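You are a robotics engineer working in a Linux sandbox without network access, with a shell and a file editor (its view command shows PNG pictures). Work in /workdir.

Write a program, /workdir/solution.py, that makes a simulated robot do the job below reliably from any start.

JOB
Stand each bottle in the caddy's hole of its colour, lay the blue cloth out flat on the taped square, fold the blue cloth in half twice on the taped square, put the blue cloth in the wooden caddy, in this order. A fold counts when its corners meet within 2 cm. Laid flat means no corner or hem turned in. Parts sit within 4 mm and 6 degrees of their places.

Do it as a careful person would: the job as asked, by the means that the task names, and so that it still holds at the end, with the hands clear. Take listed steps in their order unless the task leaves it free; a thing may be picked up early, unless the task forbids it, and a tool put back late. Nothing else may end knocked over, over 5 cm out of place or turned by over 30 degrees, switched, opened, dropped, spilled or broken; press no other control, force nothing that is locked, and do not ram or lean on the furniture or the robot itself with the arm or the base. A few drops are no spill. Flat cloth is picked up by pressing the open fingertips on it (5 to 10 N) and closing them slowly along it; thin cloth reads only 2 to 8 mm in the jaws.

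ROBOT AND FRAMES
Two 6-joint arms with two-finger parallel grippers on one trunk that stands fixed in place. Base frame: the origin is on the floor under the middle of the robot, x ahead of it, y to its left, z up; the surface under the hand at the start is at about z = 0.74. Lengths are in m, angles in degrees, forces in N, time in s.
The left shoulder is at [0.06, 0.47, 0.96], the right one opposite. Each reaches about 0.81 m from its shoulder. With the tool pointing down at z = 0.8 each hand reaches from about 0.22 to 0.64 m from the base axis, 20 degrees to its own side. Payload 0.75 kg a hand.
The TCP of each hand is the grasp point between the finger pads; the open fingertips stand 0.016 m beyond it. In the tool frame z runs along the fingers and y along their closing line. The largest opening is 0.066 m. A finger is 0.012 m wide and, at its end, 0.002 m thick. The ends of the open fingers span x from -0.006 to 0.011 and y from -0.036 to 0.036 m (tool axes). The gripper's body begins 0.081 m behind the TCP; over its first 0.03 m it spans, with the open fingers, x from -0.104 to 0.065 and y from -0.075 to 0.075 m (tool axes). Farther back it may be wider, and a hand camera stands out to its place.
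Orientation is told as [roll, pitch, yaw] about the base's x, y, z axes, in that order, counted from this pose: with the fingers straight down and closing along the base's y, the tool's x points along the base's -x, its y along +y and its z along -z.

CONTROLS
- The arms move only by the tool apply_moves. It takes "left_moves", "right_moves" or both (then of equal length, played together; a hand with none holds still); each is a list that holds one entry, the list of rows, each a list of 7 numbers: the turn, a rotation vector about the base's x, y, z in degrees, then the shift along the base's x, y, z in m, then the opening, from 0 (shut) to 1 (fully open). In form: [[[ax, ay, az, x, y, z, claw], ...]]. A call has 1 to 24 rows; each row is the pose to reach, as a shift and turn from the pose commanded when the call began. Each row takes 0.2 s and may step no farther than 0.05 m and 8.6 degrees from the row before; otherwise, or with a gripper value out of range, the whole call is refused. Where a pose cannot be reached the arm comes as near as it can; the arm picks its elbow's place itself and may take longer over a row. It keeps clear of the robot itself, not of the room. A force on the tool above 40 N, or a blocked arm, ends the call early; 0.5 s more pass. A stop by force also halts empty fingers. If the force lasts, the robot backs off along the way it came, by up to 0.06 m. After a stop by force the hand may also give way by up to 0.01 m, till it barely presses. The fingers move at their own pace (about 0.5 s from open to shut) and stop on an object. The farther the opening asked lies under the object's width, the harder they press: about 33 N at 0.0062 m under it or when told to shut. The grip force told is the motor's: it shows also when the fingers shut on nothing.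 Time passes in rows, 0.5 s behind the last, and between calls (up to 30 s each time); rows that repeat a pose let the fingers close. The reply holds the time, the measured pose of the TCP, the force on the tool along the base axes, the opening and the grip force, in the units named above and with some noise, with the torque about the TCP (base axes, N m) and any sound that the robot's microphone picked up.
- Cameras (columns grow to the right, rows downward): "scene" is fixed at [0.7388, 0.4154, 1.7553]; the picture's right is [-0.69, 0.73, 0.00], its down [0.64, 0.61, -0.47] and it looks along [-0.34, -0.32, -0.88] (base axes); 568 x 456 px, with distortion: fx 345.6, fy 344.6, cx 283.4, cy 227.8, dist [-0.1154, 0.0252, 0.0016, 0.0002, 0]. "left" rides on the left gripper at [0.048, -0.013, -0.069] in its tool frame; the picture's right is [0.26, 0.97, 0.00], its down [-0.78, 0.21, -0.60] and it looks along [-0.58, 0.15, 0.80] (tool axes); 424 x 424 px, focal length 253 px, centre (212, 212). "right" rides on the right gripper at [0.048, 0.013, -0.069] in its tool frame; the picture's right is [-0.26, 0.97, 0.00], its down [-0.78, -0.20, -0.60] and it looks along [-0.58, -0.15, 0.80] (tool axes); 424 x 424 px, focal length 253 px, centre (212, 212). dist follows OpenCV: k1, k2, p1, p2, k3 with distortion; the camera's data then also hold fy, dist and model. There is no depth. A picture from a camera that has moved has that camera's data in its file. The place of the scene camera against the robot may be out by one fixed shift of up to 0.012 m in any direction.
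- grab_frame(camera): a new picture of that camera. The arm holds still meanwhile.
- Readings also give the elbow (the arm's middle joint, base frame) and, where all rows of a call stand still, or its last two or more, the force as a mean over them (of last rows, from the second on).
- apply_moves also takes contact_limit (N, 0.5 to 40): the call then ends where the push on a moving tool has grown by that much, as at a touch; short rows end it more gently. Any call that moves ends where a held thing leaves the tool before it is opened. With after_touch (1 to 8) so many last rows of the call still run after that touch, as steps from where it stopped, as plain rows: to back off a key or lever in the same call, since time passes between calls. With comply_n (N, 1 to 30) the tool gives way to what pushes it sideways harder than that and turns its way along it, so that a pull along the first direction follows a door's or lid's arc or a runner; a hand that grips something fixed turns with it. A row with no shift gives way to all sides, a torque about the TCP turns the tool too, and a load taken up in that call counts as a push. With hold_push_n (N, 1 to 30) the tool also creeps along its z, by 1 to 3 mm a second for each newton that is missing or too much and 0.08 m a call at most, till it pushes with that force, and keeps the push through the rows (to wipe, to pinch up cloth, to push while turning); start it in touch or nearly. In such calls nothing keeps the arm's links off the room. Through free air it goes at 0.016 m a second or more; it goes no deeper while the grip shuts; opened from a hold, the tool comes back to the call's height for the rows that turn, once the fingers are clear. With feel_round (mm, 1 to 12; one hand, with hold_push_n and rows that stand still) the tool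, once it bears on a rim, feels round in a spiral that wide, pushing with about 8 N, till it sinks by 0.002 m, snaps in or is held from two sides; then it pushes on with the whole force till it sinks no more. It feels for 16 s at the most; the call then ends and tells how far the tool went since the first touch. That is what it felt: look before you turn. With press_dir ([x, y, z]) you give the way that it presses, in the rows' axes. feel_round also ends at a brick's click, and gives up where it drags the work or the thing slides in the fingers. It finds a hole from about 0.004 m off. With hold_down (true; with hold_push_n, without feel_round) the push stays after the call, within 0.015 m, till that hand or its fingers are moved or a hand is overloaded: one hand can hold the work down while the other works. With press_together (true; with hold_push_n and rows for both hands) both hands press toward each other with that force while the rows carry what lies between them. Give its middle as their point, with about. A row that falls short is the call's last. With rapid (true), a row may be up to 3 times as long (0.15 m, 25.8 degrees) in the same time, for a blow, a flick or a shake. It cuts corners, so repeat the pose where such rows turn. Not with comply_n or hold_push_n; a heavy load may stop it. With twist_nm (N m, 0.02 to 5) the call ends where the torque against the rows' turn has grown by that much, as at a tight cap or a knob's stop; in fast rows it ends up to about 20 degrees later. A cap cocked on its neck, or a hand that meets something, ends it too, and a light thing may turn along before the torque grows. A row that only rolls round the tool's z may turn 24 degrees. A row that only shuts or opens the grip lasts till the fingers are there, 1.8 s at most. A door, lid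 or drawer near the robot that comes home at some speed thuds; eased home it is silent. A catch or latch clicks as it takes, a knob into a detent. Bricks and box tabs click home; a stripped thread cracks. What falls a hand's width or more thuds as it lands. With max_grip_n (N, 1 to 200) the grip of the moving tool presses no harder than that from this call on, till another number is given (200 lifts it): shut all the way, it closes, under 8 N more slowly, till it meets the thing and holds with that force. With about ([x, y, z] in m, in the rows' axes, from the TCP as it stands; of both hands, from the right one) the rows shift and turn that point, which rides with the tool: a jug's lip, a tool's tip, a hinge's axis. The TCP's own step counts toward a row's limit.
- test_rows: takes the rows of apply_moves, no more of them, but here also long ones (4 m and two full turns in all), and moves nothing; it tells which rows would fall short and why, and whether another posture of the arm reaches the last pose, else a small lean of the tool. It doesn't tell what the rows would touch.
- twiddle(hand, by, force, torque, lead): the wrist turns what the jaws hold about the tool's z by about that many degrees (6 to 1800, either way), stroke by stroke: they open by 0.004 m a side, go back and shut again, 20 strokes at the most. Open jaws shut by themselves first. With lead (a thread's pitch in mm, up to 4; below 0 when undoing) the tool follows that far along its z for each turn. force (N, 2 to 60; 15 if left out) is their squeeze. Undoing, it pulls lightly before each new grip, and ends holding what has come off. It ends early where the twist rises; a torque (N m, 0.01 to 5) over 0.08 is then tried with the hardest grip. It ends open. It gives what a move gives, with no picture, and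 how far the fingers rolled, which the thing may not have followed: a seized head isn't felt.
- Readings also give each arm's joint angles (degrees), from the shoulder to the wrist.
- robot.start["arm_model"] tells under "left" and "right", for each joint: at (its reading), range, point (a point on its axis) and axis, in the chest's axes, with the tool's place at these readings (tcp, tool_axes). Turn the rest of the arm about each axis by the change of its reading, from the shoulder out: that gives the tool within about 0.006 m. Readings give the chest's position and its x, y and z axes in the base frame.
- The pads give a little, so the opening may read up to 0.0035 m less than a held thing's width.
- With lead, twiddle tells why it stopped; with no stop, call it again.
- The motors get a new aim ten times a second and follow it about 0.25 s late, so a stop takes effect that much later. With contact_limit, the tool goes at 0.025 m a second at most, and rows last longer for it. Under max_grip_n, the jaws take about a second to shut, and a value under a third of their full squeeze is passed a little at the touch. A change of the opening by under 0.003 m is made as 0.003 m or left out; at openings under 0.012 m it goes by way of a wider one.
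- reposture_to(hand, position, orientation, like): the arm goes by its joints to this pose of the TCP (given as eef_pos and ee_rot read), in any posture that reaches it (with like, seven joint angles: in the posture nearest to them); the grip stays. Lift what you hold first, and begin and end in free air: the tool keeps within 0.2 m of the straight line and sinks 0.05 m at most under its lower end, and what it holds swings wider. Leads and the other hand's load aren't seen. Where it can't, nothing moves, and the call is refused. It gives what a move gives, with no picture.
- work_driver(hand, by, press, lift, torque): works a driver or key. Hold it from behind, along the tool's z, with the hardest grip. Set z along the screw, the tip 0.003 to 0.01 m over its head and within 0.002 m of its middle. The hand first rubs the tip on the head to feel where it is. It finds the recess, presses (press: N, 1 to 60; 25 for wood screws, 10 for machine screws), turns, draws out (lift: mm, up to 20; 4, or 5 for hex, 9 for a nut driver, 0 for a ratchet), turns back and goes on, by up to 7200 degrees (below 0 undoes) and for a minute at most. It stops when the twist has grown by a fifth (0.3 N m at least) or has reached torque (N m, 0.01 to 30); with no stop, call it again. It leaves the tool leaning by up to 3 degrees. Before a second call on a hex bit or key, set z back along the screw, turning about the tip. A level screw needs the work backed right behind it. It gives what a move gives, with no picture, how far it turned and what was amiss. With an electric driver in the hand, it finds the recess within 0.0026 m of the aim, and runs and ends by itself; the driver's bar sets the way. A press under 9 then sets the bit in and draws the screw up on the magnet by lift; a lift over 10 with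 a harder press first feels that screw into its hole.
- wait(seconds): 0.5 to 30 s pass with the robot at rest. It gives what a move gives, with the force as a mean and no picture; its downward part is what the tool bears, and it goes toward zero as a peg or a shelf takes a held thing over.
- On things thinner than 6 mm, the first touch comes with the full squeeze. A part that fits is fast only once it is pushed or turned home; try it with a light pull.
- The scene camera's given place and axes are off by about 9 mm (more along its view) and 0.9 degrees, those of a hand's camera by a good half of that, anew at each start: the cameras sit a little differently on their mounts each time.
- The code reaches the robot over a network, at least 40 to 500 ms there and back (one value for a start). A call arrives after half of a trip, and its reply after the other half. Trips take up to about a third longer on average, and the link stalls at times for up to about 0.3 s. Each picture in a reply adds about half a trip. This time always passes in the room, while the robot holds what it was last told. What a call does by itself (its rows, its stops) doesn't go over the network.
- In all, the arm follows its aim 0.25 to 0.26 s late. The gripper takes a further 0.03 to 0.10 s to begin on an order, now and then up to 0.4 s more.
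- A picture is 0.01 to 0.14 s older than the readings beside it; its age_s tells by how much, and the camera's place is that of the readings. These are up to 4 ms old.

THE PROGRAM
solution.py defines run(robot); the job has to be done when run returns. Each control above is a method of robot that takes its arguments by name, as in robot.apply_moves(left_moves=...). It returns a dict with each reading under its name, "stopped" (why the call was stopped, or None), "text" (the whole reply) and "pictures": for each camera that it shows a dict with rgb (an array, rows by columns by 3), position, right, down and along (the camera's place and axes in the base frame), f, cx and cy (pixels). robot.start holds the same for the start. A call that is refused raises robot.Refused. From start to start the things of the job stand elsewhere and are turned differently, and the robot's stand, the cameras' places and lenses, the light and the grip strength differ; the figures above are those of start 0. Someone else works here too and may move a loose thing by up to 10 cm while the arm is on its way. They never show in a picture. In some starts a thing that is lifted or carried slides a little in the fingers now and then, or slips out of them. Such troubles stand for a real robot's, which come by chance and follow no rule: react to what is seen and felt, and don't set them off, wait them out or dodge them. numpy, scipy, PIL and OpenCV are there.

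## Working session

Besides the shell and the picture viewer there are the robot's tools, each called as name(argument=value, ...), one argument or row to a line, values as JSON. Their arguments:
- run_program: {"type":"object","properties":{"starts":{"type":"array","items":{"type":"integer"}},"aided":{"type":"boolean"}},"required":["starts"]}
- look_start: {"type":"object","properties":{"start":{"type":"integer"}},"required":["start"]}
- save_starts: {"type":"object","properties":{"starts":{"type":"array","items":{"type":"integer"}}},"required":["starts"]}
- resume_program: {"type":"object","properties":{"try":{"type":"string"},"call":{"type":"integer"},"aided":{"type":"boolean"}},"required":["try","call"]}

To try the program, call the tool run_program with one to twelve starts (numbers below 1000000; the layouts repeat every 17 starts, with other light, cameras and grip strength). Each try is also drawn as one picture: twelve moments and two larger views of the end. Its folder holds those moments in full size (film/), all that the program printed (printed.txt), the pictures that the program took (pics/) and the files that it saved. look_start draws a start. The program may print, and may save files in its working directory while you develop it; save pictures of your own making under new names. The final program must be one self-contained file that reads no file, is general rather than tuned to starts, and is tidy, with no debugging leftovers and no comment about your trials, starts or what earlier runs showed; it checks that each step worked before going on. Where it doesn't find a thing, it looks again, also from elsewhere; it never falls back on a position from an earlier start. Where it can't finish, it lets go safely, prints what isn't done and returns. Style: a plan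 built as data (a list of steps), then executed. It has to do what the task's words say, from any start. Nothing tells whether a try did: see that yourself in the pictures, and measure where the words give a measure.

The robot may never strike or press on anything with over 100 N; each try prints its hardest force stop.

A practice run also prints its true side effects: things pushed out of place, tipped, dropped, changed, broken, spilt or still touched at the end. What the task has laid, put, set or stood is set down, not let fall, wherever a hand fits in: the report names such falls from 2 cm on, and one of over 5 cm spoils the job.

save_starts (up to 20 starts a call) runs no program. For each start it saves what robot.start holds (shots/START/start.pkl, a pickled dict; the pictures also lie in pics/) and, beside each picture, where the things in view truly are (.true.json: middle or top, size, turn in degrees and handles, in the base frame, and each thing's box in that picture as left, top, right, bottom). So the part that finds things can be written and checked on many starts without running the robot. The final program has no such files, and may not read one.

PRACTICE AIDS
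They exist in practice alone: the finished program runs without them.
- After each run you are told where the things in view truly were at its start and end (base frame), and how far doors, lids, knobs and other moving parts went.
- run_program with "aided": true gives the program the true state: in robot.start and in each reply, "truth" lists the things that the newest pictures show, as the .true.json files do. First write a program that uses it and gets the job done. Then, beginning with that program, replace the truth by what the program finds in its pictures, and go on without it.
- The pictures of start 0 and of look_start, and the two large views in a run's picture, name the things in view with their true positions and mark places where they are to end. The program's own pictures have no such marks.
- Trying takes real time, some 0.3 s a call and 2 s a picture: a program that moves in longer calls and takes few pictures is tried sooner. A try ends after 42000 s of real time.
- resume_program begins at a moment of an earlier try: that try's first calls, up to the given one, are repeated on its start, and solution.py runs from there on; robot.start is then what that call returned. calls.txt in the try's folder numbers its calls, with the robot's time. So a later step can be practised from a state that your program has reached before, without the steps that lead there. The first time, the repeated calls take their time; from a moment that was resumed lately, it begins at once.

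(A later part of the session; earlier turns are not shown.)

```bash
cd /workdir/dev; ls; wc -l m*.py; cat q.sh; cat r13.py; cat rq.py
```

```text
build.py
cam.py
devlog.py
dl.py
e1.py
e10.py
e11.py
e12.py
e13.py
e14.py
e15.py
e16.py
e17.py
e18.py
e2.py
e5.py
e6.py
e7.py
e8.py
e9.py
ed.py
kin.py
lib0.py
m1_core.py
m2_see_bottles.py
m3_see_cloth.py
m4_bottles.py
m5_cloth.py
m6_plan.py
mock.py
o.sh
old
q.sh
r1.py
r10.py
r11.py
r12.py
r13.py
r1a.py
r2.py
r3.py
r4.py
r5.py
r6.py
r7.py
rq.py
sheet.py
t1.py
t10.py
t100.py
t101.py
t102.py
t103.py
t104.py
t105.py
t106.py
t11.py
t12.py
t13.py
t14.py
t15.py
t16.py
t17.py
t18.py
t19.py
t2.py
t20.py
t21.py
t22.py
t23.py
t24.py
t25.py
t26.py
t27.py
t28.py
t29.py
t3.py
t30.py
t31.py
t32.py
t33.py
t34.py
t35.py
t36.py
t4.py
t40.py
t41.py
t42.py
t43.py
t44.py
t45.py
t5.py
t50.py
t51.py
t52.py
t53.py
t54.py
t55.py
t56.py
t57.py
t58.py
t59.py
t6.py
t60.py
t61.py
t62.py
t63.py
t64.py
t65.py
t66.py
t67.py
t68.py
t7.py
t70.py
t71.py
t72.py
t73.py
t74.py
t75.py
t76.py
t77.py
t78.py
t79.py
t8.py
t80.py
t81.py
t82.py
t83.py
t84.py
t85.py
t86.py
t87.py
t88.py
t89.py
t9.py
t90.py
t91.py
t92.py
t93.py
t94.py
t95.py
t96.py
t97.py
t98.py
x0.py
   726 m1_core.py
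   329 m2_see_bottles.py
   138 m3_see_cloth.py
   273 m4_bottles.py
   669 m5_cloth.py
    67 m6_plan.py
    80 mock.py
  2282 total
#!/bin/bash
# q.sh START FOLDER CALL 'code' : queue a job
f=/workdir/tmp/queue/s$1_$(date +%s%N).py
printf 'rig, bottles, cloth = resumed(robot, "%s", %s)\n%s\n' "$2" "$3" "$4" > $f
def probe(cloth, place, yaw=0, lean=0, hand="left", forces=(4, 8, 12)):
    rig, arm = cloth.rig, cloth.arms[hand]
    R = tool(yaw, lean)
    cloth.move(leg(**{hand: to(at(place, 0.03), R, 0.0)}), leg(0.012, **{hand: to(at(place, 0.014))}), max_grip_n=8)
    rig.settle([hand], 0.0012)
    cloth.move(leg(**{hand: to(at(place, 0.002))}), free=False)
    out = []
    for force in forces:
        cloth.move(leg(rows=2, **{hand: to(press=force)}), leg(rows=2, **{hand: to(press=force)}), free=False)
        out.append((round(float(arm.force[2]), 1), round(float(arm.pose()[0][2] - TABLE) * 1000, 2)))
    say("PROBE", np.round(np.array(place) * 1000), "at", np.round(arm.pose()[0][:2] * 1000, 1), out)
    cloth.move(leg(0.015, **{hand: to(at(place, 0.025))}), free=False)


def low_look(cloth, place, yaw, lean, back, height, tag="side", hand="left"):
    cloth.move(leg(**{hand: to(at(np.array(place) - back * along(yaw), 0.08), tool(yaw, lean), 1.0)}),
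               leg(0.02, **{hand: to(at(np.array(place) - back * along(yaw), height))}), leg(**{hand: to()}))
    cloth.rig.look(hand, tag)
    say("   low", yaw, lean, np.round(SPY.log[-1]["view"]["p"] - at(place), 3), cloth_mm())
@harness
def run(robot):
    import glob
    for f in sorted(glob.glob(f"/workdir/tmp/queue/s{START}_*.py")):
        try:
            os.rename(f, "job.py")
        except OSError:
            continue
        break
    code = open("job.py").read()
    say("JOB", time.strftime("%H:%M:%S"), code.strip().replace("\n", " ; "))
    exec(code, globals(), dict(robot=robot))
```

```bash
cd /workdir/dev; cat m5_cloth.py
```

```text
# ---------------------------------------------------------------- handling the cloth

HOVER, HANG = 0.09, 0.37
PRESS, FIRM_PRESS, CLOTH_GRIP = 7.0, 15.0, 16.0
LEANS = (0, 8, 16, 24, 32, -8, -16)
# A pinch leaves a crease, and a creased corner curls: so the cloth is taken this far from its corners.
OFF_CORNER, HEM_BITE, TIP_BITE, CORNER_BITE = 0.035, 0.028, 0.03, 0.034
# A ridge is pinched up that far from the cloth's edge and that wide; the later ones are tried after a miss.
RIDGES = ((0.02, 0.039), (0.028, 0.046), (0.02, 0.054))
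DOUBLE_RIDGES = ((0.009, 0.052), (0.007, 0.046), (0.009, 0.06))
# How thick a pinch of both layers of the halved cloth reads.
BOTH_LAYERS = (0.0029, 0.007)
# How high its fold is lifted to arch the hems, and how low the arch is taken; the second is tried after a miss.
ARCHES = ((0.05, 0.01), (0.058, 0.007))
# The first fold is laid down turned by so much, so that both arms reach the second.
FOLD_HEADING = -22.0
# The way into the tray, told from its middle: x, y, height, and the wrist's tilt ahead and away from the bottles.
# It curves in from the tray's far side, which turns the trailing cloth so that it fits between the walls.
TOWPATH = ((0.034, 0.277, 0.025, 15, 0), (0.068, 0.226, 0.028, 20, 0), (0.067, 0.163, 0.034, 20, 0), (0.06, 0.138, 0.055, 20, 0),
           (0.046, 0.094, 0.06, 20, 0), (0.017, 0.028, 0.052, 10, 10), (-0.02, -0.041, 0.03, 0, 22), (-0.023, -0.046, 0.016, 0, 22))
STRAIGHT = ((0.022, 0.265, 0.025, 15, 0), (0.027, 0.21, 0.028, 20, 0), (0.019, 0.163, 0.034, 20, 0), (0.015, 0.138, 0.055, 20, 0), (0.011, 0.09, 0.06, 20, 0), (0.003, 0.02, 0.052, 10, 10), (-0.007, -0.045, 0.03, 0, 22), (-0.008, -0.052, 0.016, 0, 22))  #dev
CURVED = TOWPATH  #dev
TOW_LEVER = 0.095
# How far the robot's platform stands out from its middle, and how high over the table.
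PLATFORM = (0.178, 0.095)
# Where the left hand goes to look for the cloth, and the right hand likewise: place and heading.
SEARCH = (((-0.05, 0.3), 0), ((-0.05, 0.12), -30), ((-0.08, 0.5), 40))


class Miss(Trouble):
    """A pinch has not caught the cloth as it should."""


def overlooking(hand):
    return to([-0.08, SIDE[hand] * 0.21, TABLE + 0.35], tool(-SIDE[hand] * 90, 10), 1.0)


def tilted(R, way, degrees):
    """The axes R with the wrist swung toward the heading way."""
    return exp_rot(np.radians(degrees) * np.r_[along(way + 90), 0]) @ R


class Pinch:
    """Where and how a hand presses its open fingertips down, inset from a place on the cloth's edge."""

    def __init__(self, arm, edge, outward, inset, opening, yaw, lean, layers):
        self.arm, self.hand, self.edge, self.outward, self.inset = arm, arm.name, edge, outward, inset
        self.opening, self.yaw, self.lean, self.layers = opening, yaw, lean, layers
        self.R, self.vertex, self.berth = tool(yaw, lean), None, 0.0
        # How hard it presses, how far the hand follows the outer finger, and how thick the catch may read.
        self.force, self.sweep, self.catch = PRESS, 0.0, (0.0, JAW)

    @property
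    def place(self):
        return self.edge - self.inset * self.outward

    @cached_property
    def shape(self):
        return hand_shape(at(self.place), self.R, self.opening)

    @property
    def awkwardness(self):
        return abs(self.lean) / 20 + max(0.0, abs(wrap(self.yaw - self.arm.facing(self.place))) - 100) / 40


class EdgePinch(Pinch):
    """One fingertip on the table beside the cloth's edge, the other bite inside it. sense: which finger is outside."""

    def __init__(self, arm, edge, outward, bite, sense, lean, layers=1, vertex=None, margin=0.02):
        opening = min(JAW, bite + margin)
        super().__init__(arm, edge, outward, bite - opening / 2, opening, heading(outward) - 90 * sense, lean, layers)
        self.R, self.bite, self.vertex = tilted(self.R, heading(outward), 1 + layers), bite, vertex


class RidgePinch(Pinch):
    """Both fingertips on the cloth, on either side of a line that is to become a fold."""

    def __init__(self, arm, edge, outward, ridge, yaw, lean, layers=1):
        super().__init__(arm, edge, outward, *ridge, yaw, lean, layers)
        self.berth = 0.02
        if layers > 1:
            self.catch = BOTH_LAYERS


def easiest(pinches):
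    if not pinches:
        raise Trouble("the cloth is out of reach")
    return min(pinches, key=lambda pinch: pinch.awkwardness)


class Carry:
    """The hands that hold the cloth, moved as one. way: the heading across the held edge or ridge."""

    def __init__(self, arms, way, stretch=0.0):
        self.middle, self.way = np.mean([arm.aim[0][:2] for arm in arms], 0), way
        self.holds = {}
        for arm in arms:
            offset = np.r_[arm.aim[0][:2] - self.middle, 0]
            self.holds[arm.name] = offset + stretch / 2 * unit(offset), arm.aim[1]

    def leg(self, middle, height, way, tilt=0.0, step=0.025, claw=None):
        turn = exp_rot(np.radians(way - self.way) * UP)
        return leg(step, **{hand: to(at(middle, height) + turn @ offset, tilted(turn @ R, way, tilt), claw)
                            for hand, (offset, R) in self.holds.items()})

    def hoist(self, height, goal, way, tilt=0.0):
        """The legs that lift the cloth till it hangs free, and swing it round to a place."""
        shares = np.linspace(0, 1, 5)
        return [self.leg(self.middle, 0.5 * height, self.way),
                *(self.leg(self.middle + s * (goal - self.middle), height, self.way + s * (way - self.way), s * tilt) for s in shares),
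                leg(rows=2, **{hand: to() for hand in self.holds})]


class Cloth:
    """Both hands' work on the cloth."""

    def __init__(self, rig, bottles):
        self.rig, self.bottles, self.arms = rig, bottles, rig.arms
        self.chance = np.random.default_rng(0)
        self.chance = np.random.default_rng(START)  #dev
        self.seen, self.seen_at, self.flat_sides = None, None, CLOTH
        # The corners that were seen not to lie flat, and those that were bent back since the cloth was laid out.
        self.unruly, self.bent = None, []
        # In a row: pinches that caught nothing, attempts to open it up, spreads, and spreads that came out nearly flat.
        self.misses, self.openings, self.spreads, self.near_misses = 0, 0, 0, 0

    @property
    def leniency(self):
        """How much more than at first a result may be off, once the work has gone on for long."""
        return 0.006 * max(0.0, self.rig.time / 1000 - 1.8)

    # Looking.

    def outline(self):
        """The cloth on and around the square, seen anew if a hand has moved since."""
        if self.seen_at != self.rig.moves:
            self.move(leg(**{hand: overlooking(hand) for hand in HANDS}), leg(rows=2, left=to(), right=to()))
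            self.seen, self.seen_at, self.unruly = Outline([self.rig.look(hand) for hand in HANDS]), self.rig.moves, None
            report_cloth(self.seen)  #dev
        return self.seen

    def unruly_corners(self):
        """The corners of the spread cloth that stand up or are turned in, as a look from low across it shows them."""
        outline = self.outline()
        if self.unruly is None:
            self.move(leg(**{h: to(at(outline.centre + [0, SIDE[h] * 0.06], 0.1), tool(-SIDE[h] * 90, 55)) for h in HANDS}),
                      leg(rows=2, left=to(), right=to()))
            views = [self.rig.look(hand) for hand in HANDS]
            flaws = [outline.flaw(corner, views[corner // 2]) for corner in range(4)]
            self.unruly = [corner for corner in range(4) if flaws[corner] > 0.01 + 0.002 * self.bent.count(corner) + self.leniency]
            if self.unruly:
                self.move(leg(**{hand: overlooking(hand) for hand in HANDS}))
            self.seen_at = self.rig.moves
            SPY.log[-1]["tag"], SPY.log[-2]["tag"] = "lowr", "lowl"; report_corners(outline, views, flaws)  #dev
        return self.unruly

    def find(self):
        """The cloth wherever it lies."""
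        heap = Outline([self.rig.look("scene")], (0.05, 0.0), 0.65)
        for place, yaw in SEARCH:
            if heap.area > HEAP_AREA:
                break
            self.move(leg(**{h: to(at(np.array(place) * [1, SIDE[h]], 0.35), tool(SIDE[h] * yaw), 1.0) for h in HANDS}),
                      leg(left=to(), right=to()))
            heap = max((Outline([self.rig.look(h)], (0.05, 0.0), 0.65) for h in HANDS), key=lambda found: found.area)
        if heap.area < HEAP_AREA:
            raise Trouble("the blue cloth is not to be seen")
        return heap

    def aim_anew(self, pinch):
        """Corrects a pinch by a look from close above."""
        near = Outline([self.rig.look(pinch.hand)], pinch.place, 0.16)
        SPY.log[-1]["tag"] = "hover"  #dev
        if pinch.vertex is not None:
            shifts = [v.place - pinch.vertex.place for v in near.vertices if v.outward @ pinch.vertex.outward > 0.8]
            shift = min(shifts, key=np.linalg.norm, default=np.ones(2))
            if np.linalg.norm(shift) < 0.018:
                pinch.edge = pinch.edge + shift
                say("   vertex shift", pinch.hand, np.round(shift * 1000, 1))  #dev
                return
        steps = np.arange(0.025, -0.025, -0.001)
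        inside = [step for step in steps if near.found and near.depth(pinch.edge + step * pinch.outward) > 0]
        say("   edge shift", pinch.hand, np.round(inside[:1], 3))  #dev
        if not inside or inside[0] == steps[0]:
            raise Trouble("the cloth's edge is not where it was")
        pinch.edge = pinch.edge + inside[0] * pinch.outward

    # Pinching.

    def feasible(self, pinches):
        """Those of the pinches that the arm can make clear of the robot's platform, the caddy and its bottles."""
        return [pinch for pinch in pinches if pinch.place[0] > TABLE_EDGE + 0.02 and self.is_clear(pinch.shape)
                and all(pinch.arm.reaches(at(pinch.place, height), pinch.R) for height in (0, 0.04))]

    def edge_pinches(self, hand, edge, outward, bite, sense, **more):
        return self.feasible(EdgePinch(self.arms[hand], edge, outward, bite, sense, lean, **more) for lean in LEANS)

    def is_clear(self, shape):
        caddy, low = self.bottles.caddy, shape[shape[:, 2] < TABLE + RIM + 0.008, :2]
        if shape[shape[:, 2] < TABLE + PLATFORM[1], 0].min() < self.rig.calibration.stand()[0][0] + PLATFORM[0]:
            return False
        return self.bottles.clearance(shape) > 0.012 and (caddy.in_tray(low, -0.008).all() or not caddy.covers(low, 0.008).any())

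    def holds(self, hand):
        return self.arms[hand].claw < 0.01 and self.arms[hand].opening > 0.0004

    def check_holds(self, hands):
        if not all(self.holds(hand) for hand in hands):
            raise Trouble("the cloth is not in the fingers")

    def approach(self, *pinches):
        """Goes over the places to pinch and looks at them again."""
        self.move(leg(**{p.hand: to(at(p.place + p.berth * p.outward, HOVER), p.R, 1.0) for p in pinches}),
                  leg(**{p.hand: to() for p in pinches}))
        for pinch in pinches:
            self.aim_anew(pinch)

    def move(self, *legs, free=True, **options):
        """Plays the legs with cloth in the fingers, and goes on where the robot takes its settling for a loss."""
        paths = self.rig.route(legs)
        for _ in range(4):
            try:
                return self.rig.follow(paths, free, **options)
            except Stopped as stop:
                if "left the tool" not in str(stop):
                    raise
            gaps = sum(cdist([self.arms[hand].aim[0]], [waypoint[0] for waypoint in path])[0] for hand, path in paths.items())
            paths = {hand: path[-1 - gaps[::-1].argmin():] for hand, path in paths.items()}
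        raise Trouble("the cloth keeps slipping")

    def take(self, *pinches):
        """Presses the open fingertips down, shuts them slowly and lifts a little."""
        hands = [pinch.hand for pinch in pinches]

        def goals(height=0.0, shut=0.0, push=None):
            floors = {p: p.layers * LAYER / 2 + CADDY_FLOOR * self.bottles.caddy.in_tray(p.place) for p in pinches}
            return {p.hand: to(at(p.place - p.sweep * shut * p.opening / 2 * p.outward, floors[p] + height), p.R,
                               (1 - shut) * p.opening / JAW, push[p.hand] if push else 0.0) for p in pinches}

        self.misses += 1
        self.move(leg(0.03, **goals(0.02)), leg(0.01, **goals(0.007)))
        self.rig.settle(hands, 0.0015)
        self.move(leg(**goals()), free=False)
        push = self.rig.press({p.hand: p.force for p in pinches})
        start = {p.hand: (p.arm.pose()[0], p.arm.force[2]) for p in pinches}  #dev
        narrow = 1 - 0.013 / pinches[0].opening
        self.move(leg(rows=5, **goals(0.0, narrow, push)), free=False, max_grip_n=200)
        light = {p.hand: push[p.hand] * PRESS / p.force for p in pinches}
        for share in (1.0, 0.5, 0.0):
            shut = goals(0.0, 1.0, {hand: share * light[hand] for hand in hands})
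            self.move(leg(**shut), leg(rows=2, **shut), free=False, max_grip_n=CLOTH_GRIP)
            if all(p.arm.opening < 0.003 + p.layers * LAYER for p in pinches):
                break
            say("   reshut", [p.arm.opening for p in pinches])  #dev
        for p in pinches:  #dev
            say("   shut", p.hand, "lean", p.lean, "op", round(p.arm.opening * 1000, 1), "grip", p.arm.grip, "off", np.round((start[p.hand][0] - at(p.place)) * 1000, 1), "slid", np.round((p.arm.pose()[0] - start[p.hand][0])[:2] * 1000, 1), "F", start[p.hand][1], p.arm.force[2])  #dev
        if not all(self.holds(p.hand) and p.catch[0] < p.arm.opening < p.catch[1] for p in pinches):
            self.move(leg(rows=2, **goals(0.0, narrow)), leg(rows=3, **goals(0.0, narrow, light)), leg(rows=5, **goals(push=light)),
                      leg(**goals(push=light)), leg(0.015, **goals(0.03)), free=False)
            raise Miss("the fingers have not caught the cloth")
        self.move(leg(0.012, rows=2, **{h: to(at(self.arms[h].pose()[0], 0.026), claw=0.0) for h in hands}))
        for pinch in pinches:  #dev
            TUNE["pics"] and (self.rig.look(pinch.hand, "up"), report_hold(pinch))  #dev
        self.check_holds(hands)
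        self.misses = 0

    def let_go(self, hands):
        """Opens the fingers a little and draws them off the cloth, the way they point."""
        def drawn(back, rise, more):
            return {h: to(self.arms[h].aim[0] - back * self.arms[h].pose()[1][:, 2] + rise * UP,
                          claw=(self.arms[h].opening + more) / JAW) for h in hands}

        say("   set", cloth_mm(), spread_of(), "tilt", [np.round(np.degrees(np.arcsin(self.arms[h].pose()[1][:2, 2]))).tolist() for h in hands])  #dev
        self.move(leg(rows=2, **drawn(0, 0.002, 0.012)), leg(**{h: to() for h in hands}), leg(0.012, **drawn(0.035, 0.002, 0.012)),
                  leg(0.03, **drawn(0.05, 0.06, 0.028)), free=False)

    def heap_on_square(self, hand):
< truncated lines 278-443 >
... - 0.001 - width)
        return Carry(arms.values(), 0)

    def hem_pinches(self, left, right, outward):
        """The best two pinches for the hem between two corners, with how little they are liked; or None."""
        options = []
        for hand, corner, other in (("left", left, right), ("right", right, left)):
            inward = unit(other.place - corner.place)
            sense = 1 if wrap(heading(outward) - heading(inward)) > 0 else -1
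            options.append(self.edge_pinches(hand, corner.place + OFF_CORNER * inward, outward, HEM_BITE, sense))
        pairs = [(sum(abs(pinch.lean - 16) / 30 for pinch in pair), pair) for pair in product(*options)
                 if cdist(pair[0].shape, pair[1].shape).min() > 0.045]
        return min(pairs, key=lambda option: option[0], default=None)

    def best_hem(self, outline):
        """The two pinches for the likeliest hem that the hands can take, or None."""
        options = []
        for doubt, first, second in sorted(outline.hems(), key=lambda hem: hem[0])[:6]:
            outward = along(heading(second.place - first.place) - 90)
            best = self.hem_pinches(*sorted((first, second), key=lambda vertex: -vertex.place[1]), outward)
            say("  hem", round(doubt, 1), np.round(first.place, 3), np.round(second.place, 3), best and (round(best[0], 1), [p.lean for p in best[1]]))  #dev
            if best:
                options.append((doubt + best[0] / 2 + (1 + self.spreads) * self.chance.random(), best[1]))
        return min(options, key=lambda option: option[0], default=(0, None))[1]

    def spread(self, pair):
        """Takes the cloth by the ends of one hem and lays it out."""
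        pair[0].force = pair[1].force = self.chance.choice(TUNE["hem_forces"])  #dev
        say("SPREAD", round(OFF_CORNER * 1000), "bite", pair[0].bite, "sense", round(wrap(pair[0].yaw - heading(pair[0].outward)) / -90), "force", pair[0].force, [np.round(p.edge, 3) for p in pair])  #dev
        self.approach(*pair)
        self.take(*pair)
        carry = self.hang_taut({p.hand: tool(-90 * SIDE[p.hand], max(p.lean, 8)) for p in pair}, 0.277 - 2 * OFF_CORNER)
        depth = np.clip(CLOTH.sum() - dist(*(arm.pose()[0] for arm in self.arms.values())) - 2 * OFF_CORNER, *CLOTH)
        end = depth - CLOTH.mean() / 2 - pair[0].bite - 0.005
        self.move(*self.draw_in(carry, 0.25, 0.0, 0.045, 25), carry.leg([end - 0.008, 0], 0.045, 0, 25, 0.02),
                  carry.leg([end, 0], 0.035, 0, 25, 0.012), free=False)
        say("   release", which := self.chance.choice(TUNE["release"]))  #dev
        if which == "still": return self.let_go(HANDS)  #dev
        say("   set", cloth_mm(), spread_of(), "tilt", [np.round(np.degrees(np.arcsin(self.arms[h].pose()[1][:2, 2]))).tolist() for h in HANDS])  #dev
        # The fingers open on their way ahead, or the pinched hem would fall back onto the cloth.
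        self.move(carry.leg([end + 0.014, 0], 0.031, 0, 20, claw=0.35), carry.leg([end + 0.042, 0], 0.022, 0, 5, 0.016),
                  carry.leg([end + 0.042, 0], 0.09, 0, 0, 0.035), free=False)

    def uncurl(self, corner):
        """Strokes a corner out and bends it the other way, by drawing it up into a low ridge between the fingertips."""
        place, outward = self.outline().apex(corner)
        self.bent.append(corner)
        pinch = easiest(self.feasible(Pinch(arm, place, outward, 0.023, 0.034, heading(outward) - 90 * sense, lean, 1)
                                      for arm, sense, lean in product(self.arms.values(), (1, -1), LEANS)))
        hand, share = pinch.hand, 0.4 + 0.15 * self.bent.count(corner)
        middle = pinch.place + 0.0045 * np.sign(pinch.lean) * along(pinch.yaw)
        say("UNCURL", corner, hand, "lean", pinch.lean, "share", share)  #dev

        def goal(inset, height, shut=0.0, push=0.0):
            return {hand: to(at(middle - inset * outward, height), pinch.R, (1 - shut) * pinch.opening / JAW, push)}

        self.move(leg(**{OTHER[hand]: resting(OTHER[hand])}), leg(**goal(0.034, 0.1)), leg(0.025, **goal(0.034, 0.009)))
        self.rig.settle([hand])
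        self.move(leg(0.01, **goal(0.002, 0.005)), leg(**goal(0, 0.001)), free=False)
        push = self.rig.press({hand: 4.0})[hand]
        self.move(leg(rows=3, **goal(0, 0.001, share, push)), leg(rows=4, **goal(0, 0.001, share, push)),
                  leg(rows=3, **goal(0, 0.001, 0, push)), leg(**goal(0, 0.001, 0, push)),
                  leg(0.015, **goal(0, 0.03)), leg(**goal(0, 0.1)), free=False, max_grip_n=200)

    def is_laid_out(self):
        """Whether the whole cloth lies in one layer on the square, but for the tips of its corners."""
        outline, slack = self.outline(), 0.007 + 0.001 * min(self.near_misses, 3) + self.leniency / 3
        return outline.found and outline.is_spread(slack) and outline.gaps.max() < 0.022 and outline.is_on_square()

    def is_flat(self):
        flat = self.is_laid_out() and not self.unruly_corners()
        if flat:
            self.flat_sides = self.outline().sides
        return flat

    def flatten(self):
        """Does the next thing toward a cloth that lies flat on the square."""
        outline = self.outline()
        if self.is_laid_out() and all(self.bent.count(corner) < 2 for corner in self.unruly_corners()):
            return self.uncurl(self.unruly_corners()[0])
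        self.bent = []
        if outline.area < HEAP_AREA or np.abs(outline.centre).max() > SQUARE_HALF.min():
            return self.fetch()
        self.near_misses += outline.is_spread(0.015)
        hem = (self.spreads < 4 or outline.is_spread(0.015)) and outline.area > 0.42 * CLOTH.prod() and self.best_hem(outline)
        self.spreads = self.spreads + 1 if hem else 0
        held = not hem and self.openings < 5 and self.first_hold(outline)
        self.openings = self.openings + 1 if held else 0
        return self.spread(hem) if hem else self.open_up(held) if held else self.fetch()

    # Folding: the line of the fold is pinched up and lifted, so that the two halves hang together.

    def first_fold_place(self):
        """Where the middle of the halved cloth is to lie: on the square, and within the right arm's reach."""
        place, arm = np.array([-0.055, -0.022]), self.arms["right"]
        beyond = arm.overreach(at(place + 0.044 * along(FOLD_HEADING)), tool(FOLD_HEADING, -8)) + 0.004
        return place - np.clip(beyond, 0.0, 0.03) * along(arm.facing(place))

    def fold_once(self):
        say("FOLD 1", "Q"); SPY.fold_at = SPY.n  #dev
        outline, ridge = self.outline(), RIDGES[self.misses % len(RIDGES)]
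        near_right, far_right, far_left, near_left = outline.box
        left, right = (near_left + far_left) / 2, (near_right + far_right) / 2
        across = unit(left - right)
        pair = (RidgePinch(self.arms["left"], left, across, ridge, heading(-across), 16),
                RidgePinch(self.arms["right"], right, -across, ridge, heading(across), 16))
        self.approach(*pair)
        self.take(*pair)
        self.spreads, self.near_misses, self.bent = 0, 0, []
        carry, length = Carry(self.arms.values(), heading(across) - 90, 0.004), (outline.sides[0] - ridge[1]) / 2
        on = np.array([TABLE_EDGE + length, -0.025])
        end = self.first_fold_place() + (outline.sides[0] / 4 - ridge[1] / 2 + 0.004) * along(FOLD_HEADING)
        self.move(*carry.hoist(0.14, np.array([TABLE_EDGE - 0.033, on[1]]), 0, 25))
        self.move(*self.draw_in(carry, length, on[1], 0.02, 25),
                  *(carry.leg(on + s * (end - on), 0.02, s * FOLD_HEADING, 25, 0.018) for s in (0.3, 0.6, 0.94)),
                  carry.leg(end, 0.008, FOLD_HEADING, 25, 0.008), free=False)
        self.let_go(HANDS)

    def is_folded(self, outline, parts, slack):
        """Whether the outline is that of the flat cloth divided into parts; layers that do not meet make it larger."""
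        if not outline.found:
            return False
        slack += self.leniency
        slack += TUNE["loose"] * (parts[1] == 2)  #dev
        excess = np.sort(outline.sides) - np.sort(self.flat_sides / parts)
        say("   excess", parts, np.round(excess * 1000, 1), "fill", round(outline.area / outline.sides.prod(), 3), "gaps", np.round(outline.gaps * 1000))  #dev
        return excess.sum() < slack and np.abs(excess).max() < slack + 0.004 and outline.area > 0.85 * outline.sides.prod()

    def is_halved(self):
        outline = self.outline()
        return self.is_folded(outline, [2, 1], 0.009) and (np.abs(outline.centre) < SQUARE_HALF - 0.06).all()

    def take_arch(self, place, way):
        """The right hand lifts the fold till the hems arch, and the left hand shuts on both of them."""
        left, right = self.arms["left"], self.arms["right"]
        for tent, low in ARCHES:
            self.move(leg(0.015, right=to(at(right.aim[0], tent)), left=to(at(place - 0.015 * way, tent + 0.03))),
                      leg(0.015, left=to(at(place, low))), leg(left=to()))
            self.rig.settle(["left"], 0.003, 0.004)
            TUNE["pics"] and self.rig.look("left", "open"); say("   open", cloth_mm(), np.round((left.pose()[0] - left.aim[0]) * 1000, 1), left.force)  #dev
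            self.move(leg(rows=4, left=to(claw=0.3)), free=False, max_grip_n=200)
            self.move(leg(left=to(claw=0.0)), leg(rows=2, left=to()), free=False, max_grip_n=CLOTH_GRIP)
            TUNE["pics"] and self.rig.look("left", "shut"); say("   arch", round(left.opening * 1000, 1), left.grip, round(right.opening * 1000, 1), cloth_mm(), spread_of())  #dev
            if BOTH_LAYERS[0] < left.opening < BOTH_LAYERS[1]:
                return
            self.move(leg(rows=3, left=to(claw=1.0)), leg(left=to()), free=False, max_grip_n=200)
        raise Miss("the fingers have not caught both hems")

    def fold_twice(self):
        """The right hand lifts the middle of the first fold; the two hems rise into one arch, which the left hand takes."""
        outline, left, right = self.outline(), self.arms["left"], self.arms["right"]
        middles = (outline.box + np.roll(outline.box, 1, 0)) / 2
        ends = middles[::2] if dist(*middles[::2]) < dist(*middles[1::2]) else middles[1::2]
        hems, fold = sorted(ends, key=lambda end: end @ [1, -1])
        way, ridge = unit(fold - hems), DOUBLE_RIDGES[self.misses % len(DOUBLE_RIDGES)]
        trial = {k: self.chance.choice(TUNE[k]) for k in ("aside", "shift")}  #dev
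        fold = fold + trial["shift"] * along(heading(way) + 90)  #dev
        for lean in (-8, -4, 0, 4, 8):
            pinch = RidgePinch(right, fold, way, ridge, heading(way), lean, 2)
            if right.reaches(at(pinch.place), pinch.R):
                break
        say("FOLD 2", np.round(hems, 3), np.round(fold, 3), round(heading(way)), "lean", lean, "ridge", ridge, {k: float(v) for k, v in trial.items()})  #dev
        self.move(leg(left=to(at(hems - 0.04 * way, 0.12), tool(heading(way), 32), 1.0)))
        self.approach(pinch)
        self.take(pinch)
        arch = right.pose()[0][:2] - (dist(hems, fold) - 0.024 - pinch.inset) * way
        arch = arch + trial["aside"] * along(heading(way) + 90)  #dev
        self.take_arch(arch, way)
        level = right.aim[0] - dist(left.pose()[0], right.pose()[0]) * np.r_[way, 0]
        self.move(leg(0.015, left=to(level, tool(heading(way), 18)), right=to(R=tool(heading(way), -12))))
        self.check_holds(HANDS)
        length, carry = (outline.sides.max() - ridge[1]) / 2 - 0.008, Carry(self.arms.values(), heading(-way) - 90, 0.002)
        self.move(*carry.hoist(0.145, np.array([TABLE_EDGE - 0.033, 0.0]), 0, 25))
        TUNE["pics"] and self.rig.look("left", "hang"); say("   hang", round(left.opening * 1000, 1), round(right.opening * 1000, 1), cloth_mm(), spread_of())  #dev
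        self.move(*self.draw_in(carry, length, 0.0, 0.022, 25), carry.leg([-0.006, 0], 0.022, 0, 25, 0.018),
                  carry.leg([0, 0], 0.011, 0, 25, 0.008), free=False)
        self.let_go(HANDS)

    def is_quartered(self):
        return self.is_folded(self.outline(), [2, 2], 0.007)

    # Putting it away.

    def tow(self, arm, way, path):
        """The legs that drag the cloth along a path by one corner; the hand turns with the cloth as it trails behind."""
        carry, here, legs = Carry([arm], way), np.r_[arm.aim[0][:2], arm.aim[0][2] - TABLE, 0, 0], []
        for goal in path:
            steps = int(np.ceil(dist(here[:3], goal[:3]) / 0.016))
            stride = (goal - here) / steps
            for _ in range(steps):
                here, way = here + stride, heading(TOW_LEVER * along(way) + stride[:2])
                p, R, _, _ = carry.leg(here[:2], here[2], way, here[3])[0][arm.name]
                legs.append(leg(**{arm.name: to(p, tilted(R, way + 90, here[4]))}))
        return legs

    def stow(self):
        """Takes the folded cloth by the corner where its folds meet, and draws it over the caddy's rim into the tray."""
        say("STOW")  #dev
        outline = self.outline()
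        corner, outward = outline.box[1], along(outline.skew - 45)
        vertex = next((vertex for vertex in outline.vertices if dist(vertex.place, corner) < 0.015), None)
        self.move(leg(left=resting("left")))
        self.bottles.find_caddy_again()
        caddy, bite = self.bottles.caddy, CORNER_BITE + 0.005 * (self.misses % 3)
        pinch = easiest(self.edge_pinches("right", vertex.place if vertex else corner, outward, bite, -1,
                                          layers=4, vertex=vertex, margin=0.01))
        pinch.sweep, pinch.catch = 1.0, (0.0025, JAW)
        self.approach(pinch)
        self.take(pinch)
        TOWPATH = globals()[(which := self.chance.choice(TUNE["path"]))]; say("   path", which, "bite", bite)  #dev
        legs = self.tow(pinch.arm, heading(outward),
                        [np.r_[caddy.tray + x * along(caddy.yaw) + y * along(caddy.yaw + 90), rest] for x, y, *rest in TOWPATH])
        self.move(*legs[:len(legs) // 2])
        TUNE["pics"] and (self.rig.look("right", "hangr"), say("   hang", cloth_mm(), spread_of()))  #dev
        self.check_holds(["right"])
        self.move(*legs[len(legs) // 2:], free=False)
        self.let_go(["right"])

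    def is_stowed(self):
        """Whether the cloth lies in the tray, and is still folded as it was."""
        if self.seen_at == self.rig.moves and self.outline().area > HEAP_AREA and self.outline().is_on_square():
            return False
        caddy = self.bottles.caddy
        views = [self.bottles.look_from(caddy.tray - 0.06 * along(yaw), 0.26, yaw) for yaw in (caddy.yaw - 90, caddy.yaw + 90)]
        outline = Outline(views, caddy.tray, 0.2, CADDY_FLOOR + LAYER)
        SPY.log[-1]["tag"], SPY.log[-2]["tag"] = "end", "end2"; say("END", cloth_mm(), spread_of(), outline.found and (np.round(outline.sides, 3), np.round(outline.gaps, 3)))  #dev
        return self.is_folded(outline, [2, 2], 0.012) and caddy.in_tray(outline.points, 0.012).all()
```

```bash
cd /workdir/dev; sed -n 276,446p m5_cloth.py
```

```text
    def heap_on_square(self, hand):
        """Carries the cloth that hangs from one hand to the square, and draws it out there."""
        mirror = [1, SIDE[hand]]
        self.move(leg(0.03, **{hand: to(at(self.arms[hand].aim[0], 0.3))}), leg(**{OTHER[hand]: resting(OTHER[hand])}),
                  leg(**{hand: to(at(np.array([-0.1, -0.05]) * mirror, 0.27), tool(-45 * SIDE[hand]))}),
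                  leg(0.035, **{hand: to(at(np.array([0.03, 0.05]) * mirror, 0.05))}),
                  leg(0.03, **{hand: to(at(np.array([0.07, 0.08]) * mirror, 0.02))}))
        self.let_go([hand])

    def set_free(self):
        """Lays down what the hands still hold, and lifts them off."""
        holding = [hand for hand in HANDS if self.holds(hand)]
        places = {hand: self.arms[hand].aim[0] for hand in HANDS}
        empty = {h: to(at(places[h], max(0.14, places[h][2] - TABLE)), claw=1.0) for h in HANDS if h not in holding}
        if empty:
            self.move(leg(rows=2, **{h: to(claw=max(self.arms[h].claw, 0.5)) for h in empty}), leg(0.03, **empty))
        if len(holding) == 1:
            self.move(leg(**{h: to(at(places[h], max(0.25, places[h][2] - TABLE))) for h in empty}), leg(**{h: resting(h) for h in empty}))
        if len(holding) == 1 and (places[holding[0]][2] > TABLE + 0.1 or (np.abs(places[holding[0]][:2]) > SQUARE_HALF).any()):
            self.heap_on_square(holding[0])
        elif holding:
            middle = np.mean([places[h][:2] for h in holding], 0)
            shift = (np.clip(middle, -0.08, 0.08) - middle) * (len(holding) - 1)
            try:
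                self.move(leg(0.03, **{h: to(places[h] + np.r_[shift / 2, 0]) for h in holding}),
                          leg(0.03, **{h: to(at(places[h][:2] + shift, 0.015)) for h in holding}), free=False)
            except Stopped:
                self.let_go(holding[:1])
                raise
            self.let_go(holding)

    def draw_in(self, carry, length, y, glide, tilt):
        """Lets the hanging cloth down beyond the table's edge and draws it in; the edge smooths its lower corners."""
        self.check_holds(HANDS)
        stations = ((-0.03, length - 0.005), (-0.012, length - 0.04), (0.2 * length, 0.45 * length),
                    (0.45 * length, 0.27 * length), (length - 0.008, glide))
        return [carry.leg([TABLE_EDGE + x, y], height, 0, tilt, 0.008 + length / 14) for x, height in stations]

    # Bringing it to the square.

    def middle_pinch(self, heap, whim):
        """A pinch with both fingertips on the cloth, as near its middle as may be. whim: a shift and a turn off that."""
        spots = [spot for spot in grid(heap.centre, 0.16, 0.02) if heap.depth(spot) > 0.012]
        for spot in sorted(spots, key=lambda spot: dist(spot, heap.centre + whim[:2])):
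            arm = self.arms[HANDS[int(spot[1] < 0)]]
            for turn in (0, -45, 45):
                yaw = arm.facing(spot) + whim[2] + turn
                options = self.feasible(Pinch(arm, spot, along(yaw + 90), 0.0, JAW, yaw, lean, 3) for lean in LEANS)
                if options:
                    return easiest(options)
        raise Trouble("the cloth is out of reach")

    def fetch(self):
        """Takes the cloth by its middle and lays it on the square."""
        whim = self.chance.uniform(-1, 1, 3) * [0.03, 0.03, 80] * (self.misses > 0)
        pinch = self.middle_pinch(self.find(), whim)
        for height in (0.22, 0.14):
            hand = pinch.hand
            self.move(leg(**{hand: to(at(pinch.place, height), pinch.R, 1.0), OTHER[hand]: resting(OTHER[hand])}),
                      leg(**{hand: to()}))
            heap = Outline([self.rig.look(hand)], pinch.place, 0.22)
            if not heap.found:
                raise Trouble("the cloth is not where it was")
            pinch = self.middle_pinch(heap, whim)
        if self.misses or self.bottles.caddy.in_tray(pinch.place):
            pinch.force = FIRM_PRESS
        say("FETCH", pinch.hand, pinch.place)  #dev
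        self.move(leg(**{pinch.hand: to(at(pinch.place, HOVER), pinch.R, 1.0)}))
        self.take(pinch)
        self.heap_on_square(pinch.hand)

    # Opening it up.

    def trail(self, hand):
        """Lets the cloth hang from one hand and draws it out across the square; the other hand then looks."""
        other, side = OTHER[hand], SIDE[hand]
        start, end = np.array([-0.18, -0.14 * side]), np.array([0.11, 0.17 * side])
        way = unit(end - start)
        R = tool(heading(way) - 90 * side)
        self.move(leg(**{hand: to(at((self.arms[hand].aim[0][:2] + start) / 2, 0.25)), other: resting(other)}),
                  leg(**{hand: to(at(start, HANG), R)}), leg(rows=3, **{hand: to()}),
                  leg(0.035, **{hand: to(at(end - 0.11 * way, 0.04))}), leg(0.03, **{hand: to(at(end, 0.02))}))
        self.check_holds([hand])
        self.move(leg(**{other: overlooking(other)}), leg(**{other: to()}))
        outline = Outline([self.rig.look(other)])
        SPY.log[-1]["tag"] = "trail"  #dev
        return outline

    def tip_pinches(self, hand, vertex):
        """The pinches at a pointed place, each with how little it is liked."""
        return [(pinch.awkwardness + abs(turn) / 25 + 1.5 * (sense != SIDE[hand]), pinch) for turn, sense in product((0, -25, 25), (1, -1))
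                for pinch in self.edge_pinches(hand, vertex.place, along(heading(vertex.outward) + turn), TIP_BITE, sense, vertex=vertex)]

    def first_hold(self, outline):
        """The pinch at the likeliest corner; the more often that has led nowhere, the more is left to chance."""
        doubts = {vertex: min(vertex.unlike_corner, 6.0) + self.openings ** 2 * self.chance.random() for vertex in outline.vertices}
        options = [(doubts[vertex] + cost / 2 + self.chance.random(), pinch) for vertex in sorted(doubts, key=doubts.get)[:5]
                   for hand in HANDS for cost, pinch in self.tip_pinches(hand, vertex)]
        return min(options, key=lambda option: option[0], default=(0, None))[1]

    def second_hold(self, holder, outline):
        """Where the free hand takes the trailing cloth, and how long the trail is."""
        p, R = holder.pose()
        length = np.linalg.norm(outline.points - p[:2], axis=1).max() if outline.found else 0.0
        options = []
        for vertex in outline.vertices:
            span, flaw = dist(vertex.place, p[:2]), min(vertex.unlike_corner, 4.0) / 2
            dislike = flaw + 60 * (length - span)
            if length > 0.29:
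                dislike = min(dislike + 1.5, 2 * flaw + 60 * max(0.0, span - 0.265) + 100 * max(0.0, 0.21 - span))
            if dislike < 6:
                options += [(dislike + cost / 3, pinch) for cost, pinch in self.tip_pinches(OTHER[holder.name], vertex)
                            if cdist(pinch.shape, hand_shape(p, R)).min() > 0.035]
        if not options:
            raise Trouble("the trailing cloth shows no tip to take")
        return min(options, key=lambda option: option[0])[1], length

    def open_up(self, held):
        """Passes the cloth from hand to hand by its lowest tip till both hold it far apart, and lays it out."""
        say("OPEN UP", held.hand, np.round(held.edge, 3), round(held.vertex.unlike_corner, 1))  #dev
        self.move(leg(**{OTHER[held.hand]: resting(OTHER[held.hand])}))
        self.approach(held)
        self.take(held)
        for passes in range(4):
            second, length = self.second_hold(held.arm, self.trail(held.hand))
            report_hold(held); say("TRAIL", round(length, 3), (np.round(second.edge, 3), round(dist(second.edge, held.arm.pose()[0][:2]), 3), round(second.vertex.angle), round(second.vertex.unlike_corner, 1)))  #dev
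            self.approach(second)
            try:
                self.take(second)
            except Miss:
                say("   second hold missed")  #dev
                if self.misses > 1 or passes == 3:
                    raise
                self.move(leg(0.03, **{second.hand: to(at(second.place, HOVER))}))
                continue
            if length > 0.24 or passes == 3:
                break
            self.let_go([held.hand])
            held = second
        carry = self.hang_taut(dict.fromkeys(HANDS, tool(0)), 0.36)
        self.move(*self.draw_in(carry, 0.25, 0.0, 0.04, 0), carry.leg([0.11, 0], 0.03, 0), free=False)
        self.let_go(HANDS)

    def hang_taut(self, axes, widest):
        """Lets the cloth hang between both hands beyond the table's edge, and draws them apart till it is taut."""
        arms = self.arms
        left, right = (arms[h].pose()[0][:2] for h in HANDS)
        width, turn, goal = dist(left, right) - 0.01, wrap(heading(left - right) - 90), np.array([TABLE_EDGE - 0.025, 0.0])

        def pair(middle, height, share=1.0):
            goals = {}
            for h in HANDS:
                p = at(middle + SIDE[h] * width / 2 * along(90 + (1 - share) * turn), height)
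                spin = arms[h].yaw_of(at(goal), axes[h]) - arms[h].yaw_of(*arms[h].aim)
                goals[h] = to(p, between((*arms[h].aim, 0, 0), (p, axes[h], 0, 0), [share], spin)[0][1])
            return goals

        self.move(leg(0.03, **pair((left + right) / 2, 0.14, 0.0)), leg(**pair((left + right) / 4 + 0.3 * goal, 0.24, 0.5)),
                  leg(**pair(0.6 * goal, 0.3)), leg(**pair(goal, 0.29)))
        while width < widest:
            self.check_holds(HANDS)
            width += 0.012
            self.move(leg(rows=2, **pair(goal, 0.29)), free=False)
            reached = dist(*(arms[h].pose()[0] for h in HANDS))
            say("   stretch", round(width, 3), round(reached, 3), [arms[h].force.tolist() for h in HANDS], [arms[h].opening for h in HANDS])  #dev
            if reached < width - 0.009:
                return Carry(arms.values(), 0, reached - 0.001 - width)
        return Carry(arms.values(), 0)

    def hem_pinches(self, left, right, outward):
```

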